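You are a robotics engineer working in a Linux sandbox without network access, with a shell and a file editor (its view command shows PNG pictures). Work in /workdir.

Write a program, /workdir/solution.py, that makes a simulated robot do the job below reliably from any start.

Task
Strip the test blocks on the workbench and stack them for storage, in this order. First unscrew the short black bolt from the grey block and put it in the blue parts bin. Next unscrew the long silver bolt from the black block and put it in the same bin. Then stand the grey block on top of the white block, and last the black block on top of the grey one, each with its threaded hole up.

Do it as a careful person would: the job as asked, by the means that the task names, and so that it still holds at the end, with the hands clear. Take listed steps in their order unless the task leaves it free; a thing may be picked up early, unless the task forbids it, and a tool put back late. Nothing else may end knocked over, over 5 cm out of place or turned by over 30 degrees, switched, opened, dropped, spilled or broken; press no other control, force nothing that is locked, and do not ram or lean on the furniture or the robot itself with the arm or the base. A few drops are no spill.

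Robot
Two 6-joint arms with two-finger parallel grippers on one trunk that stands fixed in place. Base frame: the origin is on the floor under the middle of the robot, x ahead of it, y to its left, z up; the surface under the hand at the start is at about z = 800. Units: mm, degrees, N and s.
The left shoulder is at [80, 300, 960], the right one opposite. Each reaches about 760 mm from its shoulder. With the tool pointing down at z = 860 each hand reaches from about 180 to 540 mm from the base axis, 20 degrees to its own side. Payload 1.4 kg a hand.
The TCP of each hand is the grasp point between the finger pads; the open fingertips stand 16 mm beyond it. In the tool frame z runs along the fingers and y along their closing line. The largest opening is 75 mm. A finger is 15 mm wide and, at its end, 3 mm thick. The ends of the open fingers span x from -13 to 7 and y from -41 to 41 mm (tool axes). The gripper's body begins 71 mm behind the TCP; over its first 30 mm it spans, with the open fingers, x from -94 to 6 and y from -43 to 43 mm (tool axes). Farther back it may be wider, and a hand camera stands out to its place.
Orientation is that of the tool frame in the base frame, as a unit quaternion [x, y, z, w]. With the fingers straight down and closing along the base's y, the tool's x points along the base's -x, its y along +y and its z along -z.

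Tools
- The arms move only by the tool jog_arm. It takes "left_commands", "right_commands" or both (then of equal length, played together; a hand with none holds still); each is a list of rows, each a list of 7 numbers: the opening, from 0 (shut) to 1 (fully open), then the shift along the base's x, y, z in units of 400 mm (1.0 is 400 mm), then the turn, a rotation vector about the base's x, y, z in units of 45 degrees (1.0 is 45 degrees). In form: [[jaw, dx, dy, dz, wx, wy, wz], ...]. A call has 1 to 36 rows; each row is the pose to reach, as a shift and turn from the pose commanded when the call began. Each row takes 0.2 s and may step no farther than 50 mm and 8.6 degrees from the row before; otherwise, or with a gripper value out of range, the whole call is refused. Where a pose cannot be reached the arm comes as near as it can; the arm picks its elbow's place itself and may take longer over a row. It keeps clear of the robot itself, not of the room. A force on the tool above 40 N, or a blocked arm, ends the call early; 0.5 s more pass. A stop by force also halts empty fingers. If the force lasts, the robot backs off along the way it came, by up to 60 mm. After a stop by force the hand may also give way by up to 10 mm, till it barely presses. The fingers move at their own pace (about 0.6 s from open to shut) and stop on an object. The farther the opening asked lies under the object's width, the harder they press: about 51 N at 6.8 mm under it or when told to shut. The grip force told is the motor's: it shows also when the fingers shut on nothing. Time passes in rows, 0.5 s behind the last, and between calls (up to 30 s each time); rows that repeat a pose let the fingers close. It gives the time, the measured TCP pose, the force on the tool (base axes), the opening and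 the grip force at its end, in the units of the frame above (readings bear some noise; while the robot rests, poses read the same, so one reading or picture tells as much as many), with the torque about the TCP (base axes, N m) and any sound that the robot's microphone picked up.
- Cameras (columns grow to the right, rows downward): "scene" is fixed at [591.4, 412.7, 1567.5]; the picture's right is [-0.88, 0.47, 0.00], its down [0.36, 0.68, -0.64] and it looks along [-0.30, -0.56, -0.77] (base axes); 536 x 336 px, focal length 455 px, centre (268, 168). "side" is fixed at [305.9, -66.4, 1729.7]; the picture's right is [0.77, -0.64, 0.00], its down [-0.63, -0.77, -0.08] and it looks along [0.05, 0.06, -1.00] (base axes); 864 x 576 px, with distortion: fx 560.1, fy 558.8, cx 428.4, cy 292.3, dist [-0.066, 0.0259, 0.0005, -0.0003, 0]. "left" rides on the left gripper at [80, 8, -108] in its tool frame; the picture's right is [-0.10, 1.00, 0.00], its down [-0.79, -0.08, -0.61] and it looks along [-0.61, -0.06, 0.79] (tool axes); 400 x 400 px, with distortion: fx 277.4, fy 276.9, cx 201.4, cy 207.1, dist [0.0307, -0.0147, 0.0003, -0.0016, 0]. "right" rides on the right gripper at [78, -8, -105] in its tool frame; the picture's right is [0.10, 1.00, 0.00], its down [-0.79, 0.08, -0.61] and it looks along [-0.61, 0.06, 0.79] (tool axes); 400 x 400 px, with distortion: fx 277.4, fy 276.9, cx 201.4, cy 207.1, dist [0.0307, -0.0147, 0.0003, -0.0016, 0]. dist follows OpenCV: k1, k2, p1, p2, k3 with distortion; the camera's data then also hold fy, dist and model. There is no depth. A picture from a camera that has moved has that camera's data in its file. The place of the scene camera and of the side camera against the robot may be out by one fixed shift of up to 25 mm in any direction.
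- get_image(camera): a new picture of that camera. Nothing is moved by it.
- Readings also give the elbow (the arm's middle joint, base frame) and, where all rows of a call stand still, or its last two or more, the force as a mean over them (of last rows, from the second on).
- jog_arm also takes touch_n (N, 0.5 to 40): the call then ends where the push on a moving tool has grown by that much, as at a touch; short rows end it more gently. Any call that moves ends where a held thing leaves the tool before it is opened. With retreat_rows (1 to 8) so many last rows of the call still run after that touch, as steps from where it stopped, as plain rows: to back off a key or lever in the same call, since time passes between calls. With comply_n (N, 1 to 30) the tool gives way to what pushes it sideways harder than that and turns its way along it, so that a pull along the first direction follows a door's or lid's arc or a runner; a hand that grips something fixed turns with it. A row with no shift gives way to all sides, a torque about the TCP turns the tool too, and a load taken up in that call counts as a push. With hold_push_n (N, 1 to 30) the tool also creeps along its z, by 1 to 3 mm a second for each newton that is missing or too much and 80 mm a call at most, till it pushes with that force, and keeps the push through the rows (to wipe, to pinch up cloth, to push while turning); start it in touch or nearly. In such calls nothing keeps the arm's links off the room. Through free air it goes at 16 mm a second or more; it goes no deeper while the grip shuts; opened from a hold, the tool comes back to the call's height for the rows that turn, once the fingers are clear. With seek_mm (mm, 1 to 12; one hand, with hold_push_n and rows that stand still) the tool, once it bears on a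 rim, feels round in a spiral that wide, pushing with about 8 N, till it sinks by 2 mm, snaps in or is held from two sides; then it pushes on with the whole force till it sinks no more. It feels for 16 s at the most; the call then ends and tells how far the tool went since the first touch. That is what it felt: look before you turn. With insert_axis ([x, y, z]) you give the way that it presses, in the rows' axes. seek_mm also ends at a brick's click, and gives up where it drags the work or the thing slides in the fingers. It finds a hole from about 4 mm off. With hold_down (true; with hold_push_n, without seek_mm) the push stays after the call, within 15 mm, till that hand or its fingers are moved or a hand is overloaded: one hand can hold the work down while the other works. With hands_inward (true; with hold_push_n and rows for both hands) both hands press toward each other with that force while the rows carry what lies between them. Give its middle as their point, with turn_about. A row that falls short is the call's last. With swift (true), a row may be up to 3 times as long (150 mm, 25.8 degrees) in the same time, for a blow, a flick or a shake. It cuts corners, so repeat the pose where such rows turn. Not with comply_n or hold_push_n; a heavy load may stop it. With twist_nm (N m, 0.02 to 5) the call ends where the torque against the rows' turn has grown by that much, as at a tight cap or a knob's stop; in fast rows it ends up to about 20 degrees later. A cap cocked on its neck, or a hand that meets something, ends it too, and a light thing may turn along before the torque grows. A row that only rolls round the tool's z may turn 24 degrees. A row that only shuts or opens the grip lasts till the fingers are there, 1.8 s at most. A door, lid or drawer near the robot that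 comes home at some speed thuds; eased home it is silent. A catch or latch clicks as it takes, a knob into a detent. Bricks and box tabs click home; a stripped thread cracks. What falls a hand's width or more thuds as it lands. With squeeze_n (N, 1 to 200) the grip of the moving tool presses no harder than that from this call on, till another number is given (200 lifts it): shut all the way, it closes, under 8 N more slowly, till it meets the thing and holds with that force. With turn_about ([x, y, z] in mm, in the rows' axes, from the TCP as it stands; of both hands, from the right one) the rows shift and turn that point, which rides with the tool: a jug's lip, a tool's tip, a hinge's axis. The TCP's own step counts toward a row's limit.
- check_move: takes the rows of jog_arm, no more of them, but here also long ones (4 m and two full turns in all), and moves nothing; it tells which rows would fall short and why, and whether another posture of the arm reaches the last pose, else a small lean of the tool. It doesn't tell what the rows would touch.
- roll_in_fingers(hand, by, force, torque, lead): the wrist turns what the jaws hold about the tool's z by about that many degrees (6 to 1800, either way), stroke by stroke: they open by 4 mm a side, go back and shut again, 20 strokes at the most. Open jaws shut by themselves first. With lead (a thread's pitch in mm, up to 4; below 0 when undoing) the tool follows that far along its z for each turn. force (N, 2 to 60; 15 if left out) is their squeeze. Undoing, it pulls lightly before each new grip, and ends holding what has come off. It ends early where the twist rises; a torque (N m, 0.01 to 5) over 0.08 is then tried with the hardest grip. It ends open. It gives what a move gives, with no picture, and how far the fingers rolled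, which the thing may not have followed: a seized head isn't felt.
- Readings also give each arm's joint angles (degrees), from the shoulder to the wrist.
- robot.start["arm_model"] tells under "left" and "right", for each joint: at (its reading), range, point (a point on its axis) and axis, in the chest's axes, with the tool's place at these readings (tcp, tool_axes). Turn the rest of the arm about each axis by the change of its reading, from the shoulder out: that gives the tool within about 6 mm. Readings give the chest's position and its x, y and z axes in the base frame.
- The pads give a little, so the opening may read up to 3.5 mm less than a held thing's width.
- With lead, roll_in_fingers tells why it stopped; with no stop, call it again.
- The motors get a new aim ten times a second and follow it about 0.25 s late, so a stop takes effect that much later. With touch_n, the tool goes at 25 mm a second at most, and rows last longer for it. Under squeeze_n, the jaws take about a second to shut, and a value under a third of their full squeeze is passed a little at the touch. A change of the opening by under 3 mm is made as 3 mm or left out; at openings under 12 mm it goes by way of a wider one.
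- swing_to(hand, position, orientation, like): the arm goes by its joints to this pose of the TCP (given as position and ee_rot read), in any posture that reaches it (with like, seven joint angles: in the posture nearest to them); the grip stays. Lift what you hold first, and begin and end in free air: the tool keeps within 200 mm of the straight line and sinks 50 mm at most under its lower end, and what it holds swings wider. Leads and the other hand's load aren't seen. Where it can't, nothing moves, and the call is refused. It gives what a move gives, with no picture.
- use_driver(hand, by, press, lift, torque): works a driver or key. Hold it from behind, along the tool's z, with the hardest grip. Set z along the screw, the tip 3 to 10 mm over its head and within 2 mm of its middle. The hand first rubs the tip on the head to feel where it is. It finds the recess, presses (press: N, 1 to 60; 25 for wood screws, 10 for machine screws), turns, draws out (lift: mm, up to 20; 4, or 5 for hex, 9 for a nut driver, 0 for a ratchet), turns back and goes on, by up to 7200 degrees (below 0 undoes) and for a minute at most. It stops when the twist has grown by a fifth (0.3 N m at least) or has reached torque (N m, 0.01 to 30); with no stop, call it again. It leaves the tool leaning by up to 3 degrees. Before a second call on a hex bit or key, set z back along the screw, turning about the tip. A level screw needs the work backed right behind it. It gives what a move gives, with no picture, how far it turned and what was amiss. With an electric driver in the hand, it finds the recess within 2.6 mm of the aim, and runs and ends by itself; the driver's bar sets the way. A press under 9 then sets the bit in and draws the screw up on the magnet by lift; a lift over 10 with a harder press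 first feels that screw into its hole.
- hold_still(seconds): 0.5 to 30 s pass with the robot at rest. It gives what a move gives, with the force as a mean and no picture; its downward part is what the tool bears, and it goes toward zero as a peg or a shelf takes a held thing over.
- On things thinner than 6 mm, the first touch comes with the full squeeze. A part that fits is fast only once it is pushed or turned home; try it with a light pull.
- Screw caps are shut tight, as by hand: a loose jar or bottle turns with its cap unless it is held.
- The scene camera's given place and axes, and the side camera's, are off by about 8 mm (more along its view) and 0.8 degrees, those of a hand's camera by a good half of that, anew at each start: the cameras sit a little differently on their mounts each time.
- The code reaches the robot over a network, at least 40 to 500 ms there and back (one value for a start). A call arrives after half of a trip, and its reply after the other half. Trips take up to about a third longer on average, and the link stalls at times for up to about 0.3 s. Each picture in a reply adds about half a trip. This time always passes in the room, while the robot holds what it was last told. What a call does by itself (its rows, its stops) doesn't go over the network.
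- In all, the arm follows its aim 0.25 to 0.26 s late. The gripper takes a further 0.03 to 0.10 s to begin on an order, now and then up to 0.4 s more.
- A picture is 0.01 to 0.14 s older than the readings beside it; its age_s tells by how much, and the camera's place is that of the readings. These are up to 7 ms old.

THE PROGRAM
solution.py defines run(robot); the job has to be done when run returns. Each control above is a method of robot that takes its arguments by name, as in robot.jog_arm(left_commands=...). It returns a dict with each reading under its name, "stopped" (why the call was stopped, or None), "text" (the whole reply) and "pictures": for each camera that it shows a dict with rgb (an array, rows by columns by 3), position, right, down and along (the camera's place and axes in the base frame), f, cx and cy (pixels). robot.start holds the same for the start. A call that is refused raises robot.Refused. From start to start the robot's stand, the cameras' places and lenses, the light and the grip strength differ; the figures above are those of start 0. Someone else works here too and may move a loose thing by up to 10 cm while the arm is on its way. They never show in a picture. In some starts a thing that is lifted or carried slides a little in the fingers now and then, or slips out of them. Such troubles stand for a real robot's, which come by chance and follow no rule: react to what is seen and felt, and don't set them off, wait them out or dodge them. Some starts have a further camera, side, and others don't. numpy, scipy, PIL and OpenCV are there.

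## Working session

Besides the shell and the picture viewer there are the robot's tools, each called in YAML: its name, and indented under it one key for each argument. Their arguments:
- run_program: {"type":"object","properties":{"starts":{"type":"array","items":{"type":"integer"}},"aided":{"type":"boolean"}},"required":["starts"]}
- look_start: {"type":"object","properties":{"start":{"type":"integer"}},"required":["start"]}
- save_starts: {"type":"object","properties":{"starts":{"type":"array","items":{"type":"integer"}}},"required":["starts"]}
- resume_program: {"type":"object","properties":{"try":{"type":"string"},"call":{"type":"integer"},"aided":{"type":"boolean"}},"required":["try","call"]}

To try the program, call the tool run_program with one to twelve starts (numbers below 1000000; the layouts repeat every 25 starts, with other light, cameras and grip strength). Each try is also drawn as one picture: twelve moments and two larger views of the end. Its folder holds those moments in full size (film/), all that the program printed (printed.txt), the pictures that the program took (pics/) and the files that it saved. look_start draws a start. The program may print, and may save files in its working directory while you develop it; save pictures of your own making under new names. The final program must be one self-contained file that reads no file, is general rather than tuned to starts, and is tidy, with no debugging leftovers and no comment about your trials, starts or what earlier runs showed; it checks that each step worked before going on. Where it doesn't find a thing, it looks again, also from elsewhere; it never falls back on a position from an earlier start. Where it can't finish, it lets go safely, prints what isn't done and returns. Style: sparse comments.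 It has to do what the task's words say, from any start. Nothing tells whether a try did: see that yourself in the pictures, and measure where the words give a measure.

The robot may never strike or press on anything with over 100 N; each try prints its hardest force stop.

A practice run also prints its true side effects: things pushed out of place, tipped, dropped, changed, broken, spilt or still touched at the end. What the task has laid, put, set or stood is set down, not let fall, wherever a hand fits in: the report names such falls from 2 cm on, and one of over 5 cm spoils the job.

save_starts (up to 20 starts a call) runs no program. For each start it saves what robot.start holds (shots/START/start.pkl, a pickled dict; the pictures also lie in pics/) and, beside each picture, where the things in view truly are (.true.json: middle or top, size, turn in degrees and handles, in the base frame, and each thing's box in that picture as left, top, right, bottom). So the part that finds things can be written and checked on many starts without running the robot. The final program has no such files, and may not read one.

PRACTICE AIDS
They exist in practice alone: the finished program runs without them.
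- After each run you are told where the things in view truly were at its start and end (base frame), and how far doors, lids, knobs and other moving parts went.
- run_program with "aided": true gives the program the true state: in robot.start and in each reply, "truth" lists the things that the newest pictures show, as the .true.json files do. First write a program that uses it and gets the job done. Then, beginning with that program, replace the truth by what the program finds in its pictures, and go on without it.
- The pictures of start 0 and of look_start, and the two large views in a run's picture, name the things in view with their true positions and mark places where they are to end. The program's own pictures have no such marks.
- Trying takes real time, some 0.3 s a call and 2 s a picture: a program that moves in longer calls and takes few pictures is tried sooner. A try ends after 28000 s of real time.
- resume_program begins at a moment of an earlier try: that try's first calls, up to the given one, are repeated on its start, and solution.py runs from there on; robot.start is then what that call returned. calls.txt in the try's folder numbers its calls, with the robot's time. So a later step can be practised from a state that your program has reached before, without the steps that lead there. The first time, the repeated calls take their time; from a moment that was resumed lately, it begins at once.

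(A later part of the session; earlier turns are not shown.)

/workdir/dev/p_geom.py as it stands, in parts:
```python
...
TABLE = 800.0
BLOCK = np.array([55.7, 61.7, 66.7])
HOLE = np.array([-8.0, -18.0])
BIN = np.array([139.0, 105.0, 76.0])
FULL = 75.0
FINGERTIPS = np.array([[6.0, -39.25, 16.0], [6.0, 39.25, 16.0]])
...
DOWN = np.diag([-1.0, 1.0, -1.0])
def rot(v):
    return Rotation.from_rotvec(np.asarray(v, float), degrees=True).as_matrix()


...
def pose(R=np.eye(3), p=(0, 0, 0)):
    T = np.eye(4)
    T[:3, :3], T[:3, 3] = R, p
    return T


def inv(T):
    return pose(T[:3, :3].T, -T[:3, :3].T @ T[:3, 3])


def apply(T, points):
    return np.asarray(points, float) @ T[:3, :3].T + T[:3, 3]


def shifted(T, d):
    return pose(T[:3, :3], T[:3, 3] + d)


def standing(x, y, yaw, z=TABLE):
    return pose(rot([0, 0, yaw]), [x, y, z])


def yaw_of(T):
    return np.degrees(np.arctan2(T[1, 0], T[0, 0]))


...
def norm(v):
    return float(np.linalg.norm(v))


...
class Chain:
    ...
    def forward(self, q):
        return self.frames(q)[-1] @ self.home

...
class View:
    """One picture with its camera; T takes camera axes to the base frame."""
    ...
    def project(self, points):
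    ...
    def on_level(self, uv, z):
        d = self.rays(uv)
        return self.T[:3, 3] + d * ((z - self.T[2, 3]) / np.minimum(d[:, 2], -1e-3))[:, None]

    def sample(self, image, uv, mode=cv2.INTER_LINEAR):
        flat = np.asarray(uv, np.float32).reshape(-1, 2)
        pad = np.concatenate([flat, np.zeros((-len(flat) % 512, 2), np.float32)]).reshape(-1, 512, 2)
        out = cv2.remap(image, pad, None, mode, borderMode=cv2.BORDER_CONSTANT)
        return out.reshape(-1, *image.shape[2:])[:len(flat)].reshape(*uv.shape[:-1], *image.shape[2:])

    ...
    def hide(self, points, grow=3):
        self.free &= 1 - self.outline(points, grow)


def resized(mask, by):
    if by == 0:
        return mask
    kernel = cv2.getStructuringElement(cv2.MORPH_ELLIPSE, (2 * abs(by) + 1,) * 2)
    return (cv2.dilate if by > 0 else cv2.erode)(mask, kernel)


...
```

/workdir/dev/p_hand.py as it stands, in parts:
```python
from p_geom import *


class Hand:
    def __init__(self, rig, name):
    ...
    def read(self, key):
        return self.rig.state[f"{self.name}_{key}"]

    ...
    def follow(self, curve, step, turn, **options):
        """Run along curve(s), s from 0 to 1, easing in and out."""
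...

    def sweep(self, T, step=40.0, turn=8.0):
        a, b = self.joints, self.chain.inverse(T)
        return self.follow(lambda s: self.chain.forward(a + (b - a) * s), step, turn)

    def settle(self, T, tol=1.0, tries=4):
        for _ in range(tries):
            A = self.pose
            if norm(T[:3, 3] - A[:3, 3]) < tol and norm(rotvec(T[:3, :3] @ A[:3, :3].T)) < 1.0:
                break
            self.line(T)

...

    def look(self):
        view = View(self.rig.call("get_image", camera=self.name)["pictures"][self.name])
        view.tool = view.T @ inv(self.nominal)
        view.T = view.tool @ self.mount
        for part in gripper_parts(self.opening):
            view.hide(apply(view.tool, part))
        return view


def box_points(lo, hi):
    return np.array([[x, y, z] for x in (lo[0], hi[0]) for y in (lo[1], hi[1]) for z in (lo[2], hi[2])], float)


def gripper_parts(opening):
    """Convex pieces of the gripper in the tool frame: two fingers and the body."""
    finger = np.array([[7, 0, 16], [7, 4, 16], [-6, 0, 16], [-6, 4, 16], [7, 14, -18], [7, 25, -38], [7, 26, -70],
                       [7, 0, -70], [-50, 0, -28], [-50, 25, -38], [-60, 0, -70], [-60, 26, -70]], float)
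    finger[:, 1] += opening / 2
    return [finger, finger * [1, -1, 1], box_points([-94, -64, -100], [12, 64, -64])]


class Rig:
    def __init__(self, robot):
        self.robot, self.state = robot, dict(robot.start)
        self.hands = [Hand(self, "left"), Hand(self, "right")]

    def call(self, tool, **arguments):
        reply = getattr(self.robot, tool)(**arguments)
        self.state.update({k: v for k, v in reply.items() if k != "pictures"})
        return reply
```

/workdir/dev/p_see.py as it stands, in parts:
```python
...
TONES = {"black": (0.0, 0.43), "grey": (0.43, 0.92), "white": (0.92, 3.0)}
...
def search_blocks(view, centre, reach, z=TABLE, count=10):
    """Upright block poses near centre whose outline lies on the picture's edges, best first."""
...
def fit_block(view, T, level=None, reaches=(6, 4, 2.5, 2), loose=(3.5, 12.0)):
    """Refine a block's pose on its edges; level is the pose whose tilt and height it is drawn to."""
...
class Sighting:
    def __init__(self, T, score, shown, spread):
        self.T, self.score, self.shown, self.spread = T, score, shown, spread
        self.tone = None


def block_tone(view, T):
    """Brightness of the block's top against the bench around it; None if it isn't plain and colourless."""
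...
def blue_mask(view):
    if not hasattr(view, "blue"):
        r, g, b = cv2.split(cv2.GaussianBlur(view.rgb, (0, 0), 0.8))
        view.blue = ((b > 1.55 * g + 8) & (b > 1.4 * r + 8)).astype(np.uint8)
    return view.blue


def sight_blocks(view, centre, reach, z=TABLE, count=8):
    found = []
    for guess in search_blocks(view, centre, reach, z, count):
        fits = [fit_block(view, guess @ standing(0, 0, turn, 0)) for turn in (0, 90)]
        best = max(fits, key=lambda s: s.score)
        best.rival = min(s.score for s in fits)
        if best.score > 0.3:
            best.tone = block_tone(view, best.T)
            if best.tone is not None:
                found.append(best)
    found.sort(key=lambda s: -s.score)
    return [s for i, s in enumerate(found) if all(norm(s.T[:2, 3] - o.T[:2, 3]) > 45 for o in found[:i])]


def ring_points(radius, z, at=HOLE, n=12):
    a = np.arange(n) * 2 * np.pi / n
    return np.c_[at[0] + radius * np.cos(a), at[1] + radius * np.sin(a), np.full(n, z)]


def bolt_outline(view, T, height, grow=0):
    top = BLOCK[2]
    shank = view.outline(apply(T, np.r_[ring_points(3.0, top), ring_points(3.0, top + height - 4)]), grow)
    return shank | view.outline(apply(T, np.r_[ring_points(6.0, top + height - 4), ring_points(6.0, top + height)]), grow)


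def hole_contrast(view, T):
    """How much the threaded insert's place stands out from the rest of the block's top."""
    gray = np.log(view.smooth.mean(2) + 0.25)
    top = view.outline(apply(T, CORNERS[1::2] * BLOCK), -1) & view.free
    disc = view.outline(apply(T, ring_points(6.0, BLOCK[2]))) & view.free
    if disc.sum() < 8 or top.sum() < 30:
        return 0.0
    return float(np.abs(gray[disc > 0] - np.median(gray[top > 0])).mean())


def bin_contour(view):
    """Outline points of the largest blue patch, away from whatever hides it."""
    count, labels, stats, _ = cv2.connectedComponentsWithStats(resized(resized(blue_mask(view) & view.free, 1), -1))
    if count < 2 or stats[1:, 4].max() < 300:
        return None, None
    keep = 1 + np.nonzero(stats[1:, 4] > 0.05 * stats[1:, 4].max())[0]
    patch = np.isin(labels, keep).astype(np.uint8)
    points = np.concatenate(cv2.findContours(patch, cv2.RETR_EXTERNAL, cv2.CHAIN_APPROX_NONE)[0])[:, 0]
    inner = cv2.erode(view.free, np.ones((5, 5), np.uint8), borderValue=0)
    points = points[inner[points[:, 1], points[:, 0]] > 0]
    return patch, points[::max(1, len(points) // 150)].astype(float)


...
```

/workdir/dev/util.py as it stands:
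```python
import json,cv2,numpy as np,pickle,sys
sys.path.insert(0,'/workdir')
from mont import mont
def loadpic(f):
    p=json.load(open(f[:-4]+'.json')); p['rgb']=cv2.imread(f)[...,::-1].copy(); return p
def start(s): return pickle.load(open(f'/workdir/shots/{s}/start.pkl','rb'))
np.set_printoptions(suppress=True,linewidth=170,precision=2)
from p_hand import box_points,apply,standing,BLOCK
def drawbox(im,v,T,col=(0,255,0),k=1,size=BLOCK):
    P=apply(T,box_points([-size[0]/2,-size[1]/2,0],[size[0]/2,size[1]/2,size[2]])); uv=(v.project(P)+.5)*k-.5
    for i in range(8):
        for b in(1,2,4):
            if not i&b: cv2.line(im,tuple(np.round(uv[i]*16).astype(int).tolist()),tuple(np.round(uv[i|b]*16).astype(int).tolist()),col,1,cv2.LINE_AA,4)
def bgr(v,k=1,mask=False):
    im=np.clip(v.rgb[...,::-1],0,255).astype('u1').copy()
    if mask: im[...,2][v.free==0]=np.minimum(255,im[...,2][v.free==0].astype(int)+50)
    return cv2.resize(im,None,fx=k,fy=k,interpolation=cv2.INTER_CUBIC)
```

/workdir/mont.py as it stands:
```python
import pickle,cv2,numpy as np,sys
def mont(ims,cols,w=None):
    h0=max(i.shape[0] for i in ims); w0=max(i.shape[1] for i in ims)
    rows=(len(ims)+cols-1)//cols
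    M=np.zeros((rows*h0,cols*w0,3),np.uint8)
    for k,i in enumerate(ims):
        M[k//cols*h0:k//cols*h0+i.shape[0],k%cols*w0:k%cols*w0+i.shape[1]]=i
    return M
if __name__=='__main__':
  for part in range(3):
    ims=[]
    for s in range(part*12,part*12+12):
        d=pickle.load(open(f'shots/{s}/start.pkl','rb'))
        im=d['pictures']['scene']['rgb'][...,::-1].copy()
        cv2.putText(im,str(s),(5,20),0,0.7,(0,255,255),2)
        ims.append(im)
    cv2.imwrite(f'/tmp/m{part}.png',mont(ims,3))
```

View /tmp/a.png

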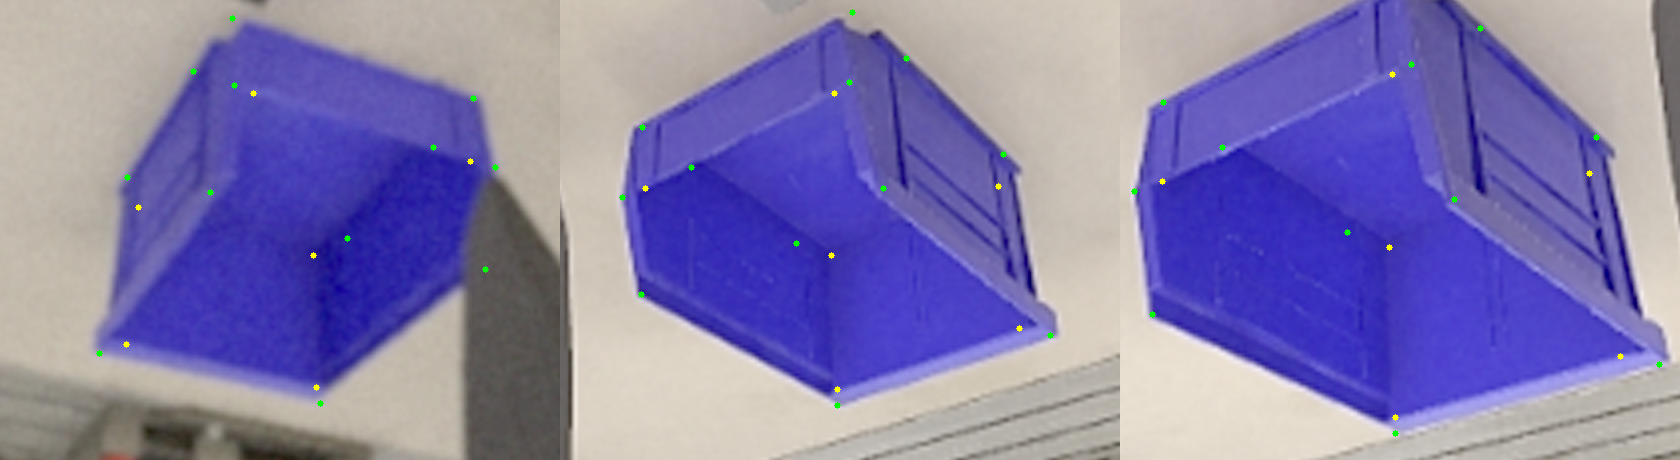

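```bash
cd /workdir/dev; python3 - <<'E'
s=open('p_geom.py').read()
s=s.replace('''BIN = np.array([139.0, 105.0, 76.0])
''','''BOLTS = {"grey": (30.0, 18.0), "black": (49.0, 37.0)}  # length, and head above the block when screwed in
PITCH = 1.25
BIN_SIDE = np.array([[-63, 47, 0], [-69, 51, 37], [-55, 52, 72], [66, 51, 73], [45, 53, 0], [-40, 53, 0]], float)
BIN_HULL = np.r_[BIN_SIDE, BIN_SIDE * [1, -1, 1]]
BIN_FLOOR = 5.0
WORK_AREA = (np.array([500.0, 0.0]), np.array([260.0, 400.0]))  # middle and half size
''')
s=s.replace('''def yaw_of(T):''','''def tool_at(p, heading, tilt, roll=0.0):
    """Tool pose with the fingers leaning from straight down toward heading."""
    return pose(rot([0, 0, heading]) @ rot([0, -tilt, 0]) @ DOWN @ rot([0, 0, roll]), p)


def backed(T, distance):
    return shifted(T, -distance * T[:3, 2])


def yaw_of(T):''')
open('p_geom.py','w').write(s)

s=open('p_hand.py').read()
a=s.index("    def sweep("); b=s.index("    def settle(")
s=s[:a]+'''    def sweep(self, route, step=40.0, turn=8.0):
        """Go through the joint angles in route."""
        route = np.array([self.joints, *route])
        way = np.r_[0, np.cumsum(np.linalg.norm(np.diff(route, axis=0) * [1, 1, 1, 0.6, 0.6, 0.5], axis=1) + 1e-3)]
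        return self.follow(lambda s: self.chain.forward([np.interp(s * way[-1], way, q) for q in route.T]), step, turn)

'''+s[b:]
a=s.index("    def look("); b=s.index("def box_points")
s=s[:a]+'''    def heading(self, p):
        d = np.asarray(p)[:2] - self.chain.points[0][:2]
        return np.degrees(np.arctan2(d[1], d[0]))

    def outline(self):
        """Convex pieces that cover the whole arm, in the base frame."""
        frames = self.chain.frames(self.joints)
        joints = [apply(frames[i], self.chain.points[i]) for i in (1, 2, 3)]
        cube = box_points([-45] * 3, [45] * 3)
        links = [np.r_[a + cube, b + cube] for a, b in zip(joints, joints[1:])]
        return links + [apply(self.pose, part) for part in gripper_parts(self.opening) + WRIST_PARTS]

    def look(self):
        view = View(self.rig.call("get_image", camera=self.name)["pictures"][self.name])
        view.tool = view.T @ inv(self.nominal)
        view.T = view.tool @ self.mount
        for part in gripper_parts(self.opening):
            view.hide(apply(view.tool, part))
        for other in self.rig.hands:
            for part in other.outline() if other is not self else []:
                if apply(inv(view.T), part)[:, 2].min() > 20:
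                    view.hide(part, 8)
        return view


'''+s[b:]
s=s.replace('''class Rig:''','''WRIST_PARTS = [box_points([-94, -40, -260], [0, 40, -100]), box_points([-130, -35, -205], [-94, 35, -130]),
               np.r_[box_points([62, -26, -128], [98, 26, -90]), box_points([0, -8, -150], [1, 8, -130])]]


@functools.lru_cache(None)
def gripper_cloud(opening):
    """Points on the surface of the gripper, wrist and camera, in the tool frame."""
    points = []
    for i, part in enumerate(gripper_parts(opening) + WRIST_PARTS):
        pitch = 8.0 if i < 2 else 14.0
        mix = np.array([[a, b, 10 - a - b] for a in range(11) for b in range(11 - a)]) / 10
        dense = (mix @ part[ConvexHull(part).simplices]).reshape(-1, 3)
        points += [part, dense[np.unique(np.round(dense / pitch), axis=0, return_index=True)[1]]]
    return np.concatenate(points)


def clearance(points, boxes):
    """Least distance from the points to the bench and to the boxes, each (pose, low corner, high corner)."""
    least = points[:, 2].min() - TABLE
    low = points[points[:, 2] < 1060]
    for T, lo, hi in boxes if len(low) else []:
        p = (low - T[:3, 3]) @ T[:3, :3]
        d = np.maximum(lo - p, p - hi)
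        least = min(least, (np.linalg.norm(np.maximum(d, 0), axis=1) + np.minimum(d.max(1), 0)).min())
    return least


class Rig:''')
s=s.replace("from p_geom import *\n","from p_geom import *\nimport functools\nfrom scipy.spatial import ConvexHull\n")
s+='''
    def fixed_views(self):
        for camera in ("side", "scene"):
            if camera in self.state["pictures"]:
                view = View(self.call("get_image", camera=camera)["pictures"][camera])
                for hand in self.hands:
                    for part in hand.outline():
                        view.hide(part, 6)
                yield view
'''
open('p_hand.py','w').write(s)

s=open('p_see.py').read()
a=s.index("def sight_blocks("); b=s.index("def ring_points")
s=s[:a]+'''def sight_blocks(view, centre, reach, z=TABLE, count=8):
    """Upright blocks near centre, best first, each turned so that its hole lies where it is seen."""
    found = []
    for guess in search_blocks(view, centre, reach, z, count):
        best = max((fit_block(view, guess @ standing(0, 0, turn, 0)) for turn in (0, 90)), key=lambda s: s.score)
        if best.score > 0.4:
            level = standing(0, 0, 0, z)
            best = max([best] + [fit_block(view, slid(view, best.T, d), level) for d in (-0.04, 0.04)],
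                       key=lambda s: s.score)
            best.T = max((best.T @ standing(0, 0, turn, 0) for turn in (0, 180)), key=lambda T: hole_contrast(view, T))
            best.tone, best.hole = block_tone(view, best.T), hole_contrast(view, best.T)
            if best.tone is not None:
                found.append(best)
    found.sort(key=lambda s: -s.score)
    return [s for i, s in enumerate(found) if all(norm(s.T[:2, 3] - o.T[:2, 3]) > 45 for o in found[:i])]


def slid(view, T, share):
    """The upright pose moved along the line of sight by a share of its distance."""
    middle = apply(T, [0, 0, BLOCK[2] / 2])
    x, y, z = middle + share * (middle - view.T[:3, 3])
    return standing(x, y, yaw_of(T), z - BLOCK[2] / 2)


'''+s[b:]
s=s.replace('''        self.tone = None
''','''        self.tone, self.hole = None, 0.0

    def looks(self, name):
        return TONES[name][0] <= self.tone < TONES[name][1]
''')
a=s.index("def bin_contour")
s=s[:a]+'''def blue_patch(view):
    """The blue pixels that lie over the work area."""
    count, labels, stats, middles = cv2.connectedComponentsWithStats(resized(resized(blue_mask(view) & view.free, 1), -1))
    spots = view.on_level(np.nan_to_num(middles), TABLE + 35)[:, :2]
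    area = stats[:, 4] * (np.abs(spots - WORK_AREA[0]) < WORK_AREA[1]).all(1) * (np.arange(count) > 0)
    if area.max() < 300:
        return None
    keep = (area > 0.03 * area.max()) & (np.linalg.norm(spots - spots[area.argmax()], axis=1) < 170)
    return keep[labels].astype(np.uint8)


def outside_hull(view, model, points):
    uv = view.project(model)
    a = uv[cv2.convexHull(uv.astype(np.float32), returnPoints=False)[:, 0]]
    d = np.roll(a, -1, 0) - a
    normal = np.c_[d[:, 1], -d[:, 0]] / (np.linalg.norm(d, axis=1)[:, None] + 1e-9)
    return ((points[:, None] - a) * normal).sum(2).max(1) + 0.5


def sight_bin(view, yaws=range(0, 360, 45)):
    """The bin's pose from the outline of its blue patch; its low lip faces its -x."""
    patch = blue_patch(view)
    if patch is None:
        return None
    points = np.concatenate(cv2.findContours(patch, cv2.RETR_EXTERNAL, cv2.CHAIN_APPROX_NONE)[0])[:, 0]
    inner = cv2.erode(view.free, np.ones((7, 7), np.uint8), borderValue=0)
    points = points[inner[points[:, 1], points[:, 0]] > 0]
    if len(points) < 50:
        return None
    points = points[::max(1, len(points) // 120)].astype(float)
    x, y, _ = view.on_level(points.mean(0), TABLE + 35)[0]
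    placed = lambda p: pose(rot([p[4], p[5], 0]) @ rot([0, 0, p[3]]), p[:3])

    def misfit(p, scale):
        d = outside_hull(view, apply(placed(p), BIN_HULL), points)
        s = np.where(d > 0, 3 * scale, scale)
        return np.r_[0.6 * np.sign(d) * s * np.sqrt(np.log1p((d / s) ** 2)), (p[2] - TABLE) / 10, p[4:] / 2.0]

    found = []
    for yaw in yaws:
        p = np.array([x, y, TABLE, yaw, 0, 0])
        for scale in (5.0, 1.2):
            p = least_squares(misfit, p, args=(scale,), x_scale=[3, 3, 3, 3, 1, 1], max_nfev=20, ftol=1e-4).x
        hull = apply(placed(p), BIN_HULL)
        body = view.outline(hull)
        overlap = (body & patch).sum() / (((body & view.free) | patch).sum() + 1.0)
        on_edge = np.exp(-0.5 * (outside_hull(view, hull, points) / 1.5) ** 2).mean()
        shown = (body & view.free).sum() / cv2.contourArea(cv2.convexHull(view.project(hull).astype(np.float32)))
        found.append(Sighting(placed(p), overlap * on_edge, shown, None))
    return max(found, key=lambda s: s.score)


def bolt_height(view, T, heights):
    """The height of a bolt's head above the block at which its outline fits best, and how well."""
    gray = np.log(view.smooth.mean(2) + 0.25)
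    scores = []
    for h in heights:
        top, middle = BLOCK[2] + h, view.project(apply(T, [*HOLE, BLOCK[2] + h - 2.2]))
        uv = view.project(apply(T, np.r_[ring_points(5.8, top, n=20), ring_points(5.8, top - 4.5, n=20)]))
        uv = uv[cv2.convexHull(uv.astype(np.float32), returnPoints=False)[:, 0]]
        out = (uv - middle) / np.linalg.norm(uv - middle, axis=1)[:, None]
        profile = view.sample(gray, uv[:, None] + np.arange(-3, 3.1, 1)[:, None] * out[:, None])
        step = np.abs(profile[:, 2:] - profile[:, :-2]) @ [0.4, 0.8, 1, 0.8, 0.4] / 3.4
        free = view.sample(view.free, uv, cv2.INTER_NEAREST)
        scores.append((free * step / (step + 0.08)).sum() / (free.sum() + 2))
    return float(heights[int(np.argmax(scores))]), float(max(scores))
'''
a=s.index("def bolt_outline"); b=s.index("def hole_contrast")
s=s[:a]+s[b:]
open('p_see.py','w').write(s)
E
cat > t11.py <<'E'
from p_see import *
from util import *
import time
R=[];B=[];H=[]
for s in (0,1,2,11,17,18):
    truth,log=pickle.load(open(f'../runs/004_start{s}/log.pkl','rb'))
    bl=sorted([t['centre'] for t in truth if t['name']=='test block'],key=lambda c:c[1]); b=[t['centre'] for t in truth if t['name']=='parts bin'][0]
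    for i,(tag,h,v,op,q) in enumerate(log):
        if tag=='cal': continue
        v.smooth=cv2.GaussianBlur(v.rgb / max(np.percentile(v.rgb, 70), 20.0), (0, 0), 0.7).astype('f4')
        t=time.time(); x=sight_bin(v); t=time.time()-t
        if x: B.append([s,i,x.score,x.shown,*(x.T[:2,3]-b[:2]),x.T[2,3]-800,yaw_of(x.T),*np.degrees(x.T[:2,2]),t])
        for x in sight_blocks(v,*WORK_AREA):
            e=[norm(x.T[:2,3]-b[:2]) for b in bl]; k=int(np.argmin(e)); k=k if e[k]<42 else -1
            R.append([s,i,k,x.score,x.shown,x.tone,x.hole,yaw_of(x.T),x.T[2,3]-800,*np.degrees(x.T[:2,2])])
            if k>=0 and x.shown>.8: H.append([k,*bolt_height(v,x.T,np.arange(12,52,.5)),norm(x.T[:3,3]-v.T[:3,3])])
R=np.array(R);B=np.array(B);H=np.array(H);P=[0,10,50,90,100]
for k in(-1,0,1,2):
    r=R[(R[:,2]==k)&(R[:,4]>.75)]; print(k,len(r),'score',np.percentile(r[:,3],P),'hole',np.percentile(r[:,6],P),'wrong yaw',(np.abs(r[:,7])>20).sum())
print(R[(R[:,2]<0)&(R[:,3]>.5)])
print('bin',len(B),np.percentile(B[:,2],P),'t',B[:,-1].mean()); print(B[(np.abs(B[:,7])>8)][:,:8]); g=B[np.abs(B[:,7])<=8]; print(g.mean(0),g.std(0),np.percentile(g[:,2],P))
for k in(0,1,2): h=H[H[:,0]==k]; print(k,np.percentile(h[:,1],P),np.percentile(h[:,2],P))
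E
python3 t11.py
```

```text
-1 14 score [0.4  0.44 0.49 0.56 0.58] hole [0.01 0.01 0.06 0.28 0.44] wrong yaw 12
0 44 score [0.74 0.8  0.85 0.91 0.98] hole [0.04 0.64 0.75 0.82 0.85] wrong yaw 1
1 60 score [0.63 0.7  0.8  0.86 0.88] hole [0.03 0.16 0.27 0.41 0.5 ] wrong yaw 1
2 31 score [0.5  0.56 0.68 0.81 0.83] hole [0.01 0.04 0.21 0.27 0.3 ] wrong yaw 3
[[   0.     14.     -1.      0.55    0.6     1.1     0.01 -170.7    -2.56    0.93   -1.31]
 [   0.     14.     -1.      0.54    0.73    0.72    0.1  -165.98   -5.76    2.89   -1.85]
 [   1.      2.     -1.      0.56    1.      0.18    0.22  -66.78   12.78    2.89   -1.52]
 [   1.      3.     -1.      0.55    1.      0.11    0.24  -65.66    9.8     0.63    3.63]
 [   1.      4.     -1.      0.56    0.48    0.15    0.14  -74.6     1.45    0.9     1.25]
 [   1.     10.     -1.      0.67    0.36    0.33    0.     16.15    0.41   -0.75    2.59]
 [   1.     12.     -1.      0.54    0.24    0.26    0.     96.35    1.42   -0.19    2.5 ]
 [   1.     15.     -1.      0.52    0.22    0.3     0.    119.42    2.32   -0.94    1.6 ]
 [   2.     14.     -1.      0.51    0.65    1.04    0.01 -171.67    3.4     0.52   -1.03]
 [  11.      4.     -1.      0.52    0.45    1.03    0.02  -21.37   -3.79    0.53    0.58]
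 [  11.      6.     -1.      0.53    0.51    1.38    0.01 -176.75   -1.31   -2.95    0.06]
 [  11.     11.     -1.      0.58    1.      0.73    0.3   -77.71  -18.98    0.66   -5.65]
 [  11.     13.     -1.      0.51    0.77    1.36    0.05   91.28   -5.66    4.95    3.09]
 [  17.      2.     -1.      0.51    0.73    1.02    0.03  -92.57    2.6     0.74   -0.54]
 [  17.      3.     -1.      0.52    1.      0.33    0.44 -157.15    5.49   -0.8     3.38]
 [  18.      3.     -1.      0.51    1.      0.13    0.22  -68.47   -0.46   -2.18    3.16]]
bin 84 [0.76 0.81 0.91 0.94 0.97] t 0.20039927107947214
[[   0.     17.      0.91    0.27  -44.54  -12.53   27.22 -179.72]
 [   0.     18.      0.76    0.08  -14.48    0.26    2.54 -167.39]
 [   1.     14.      0.83    0.26  -13.18   -2.18   -0.    -89.61]
 [   2.      6.      0.83    0.29  -15.1   -20.38   -0.    -89.85]
 [   2.     15.      0.84    0.21   -2.76    7.36   -0.    -88.62]
 [  11.     12.      0.77    0.9   -54.6   -31.89    1.12   11.3 ]
 [  11.     17.      0.89    0.15  -44.3   -24.61   29.68 -178.83]
 [  18.      6.      0.81    0.34  -18.59  -19.3    -0.    -91.18]
 [  18.     15.      0.79    0.34  -13.59   -2.15   -0.    -87.61]
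 [  18.     17.      0.9     0.25  -40.45   -3.14   38.85 -177.72]]
[ 8.16  8.97  0.9   0.75 -0.38 -0.76  2.43  0.23 -0.21 -0.48  0.2 ] [7.53 4.76 0.05 0.28 7.23 9.97 8.85 1.15 1.31 1.72 0.03] [0.77 0.82 0.91 0.94 0.97]
0 [12.  12.  25.  40.2 43. ] [0.48 0.5  0.6  0.67 0.7 ]
1 [12.5 17.5 20.  22.  22.5] [0.22 0.65 0.71 0.73 0.75]
2 [12.   12.   12.   15.25 51.5 ] [0.17 0.25 0.33 0.37 0.4 ]/workdir/dev/p_see.py:260: RuntimeWarning: invalid value encountered in divide
  shown = (body & view.free).sum() / cv2.contourArea(cv2.convexHull(view.project(hull).astype(np.float32)))
```

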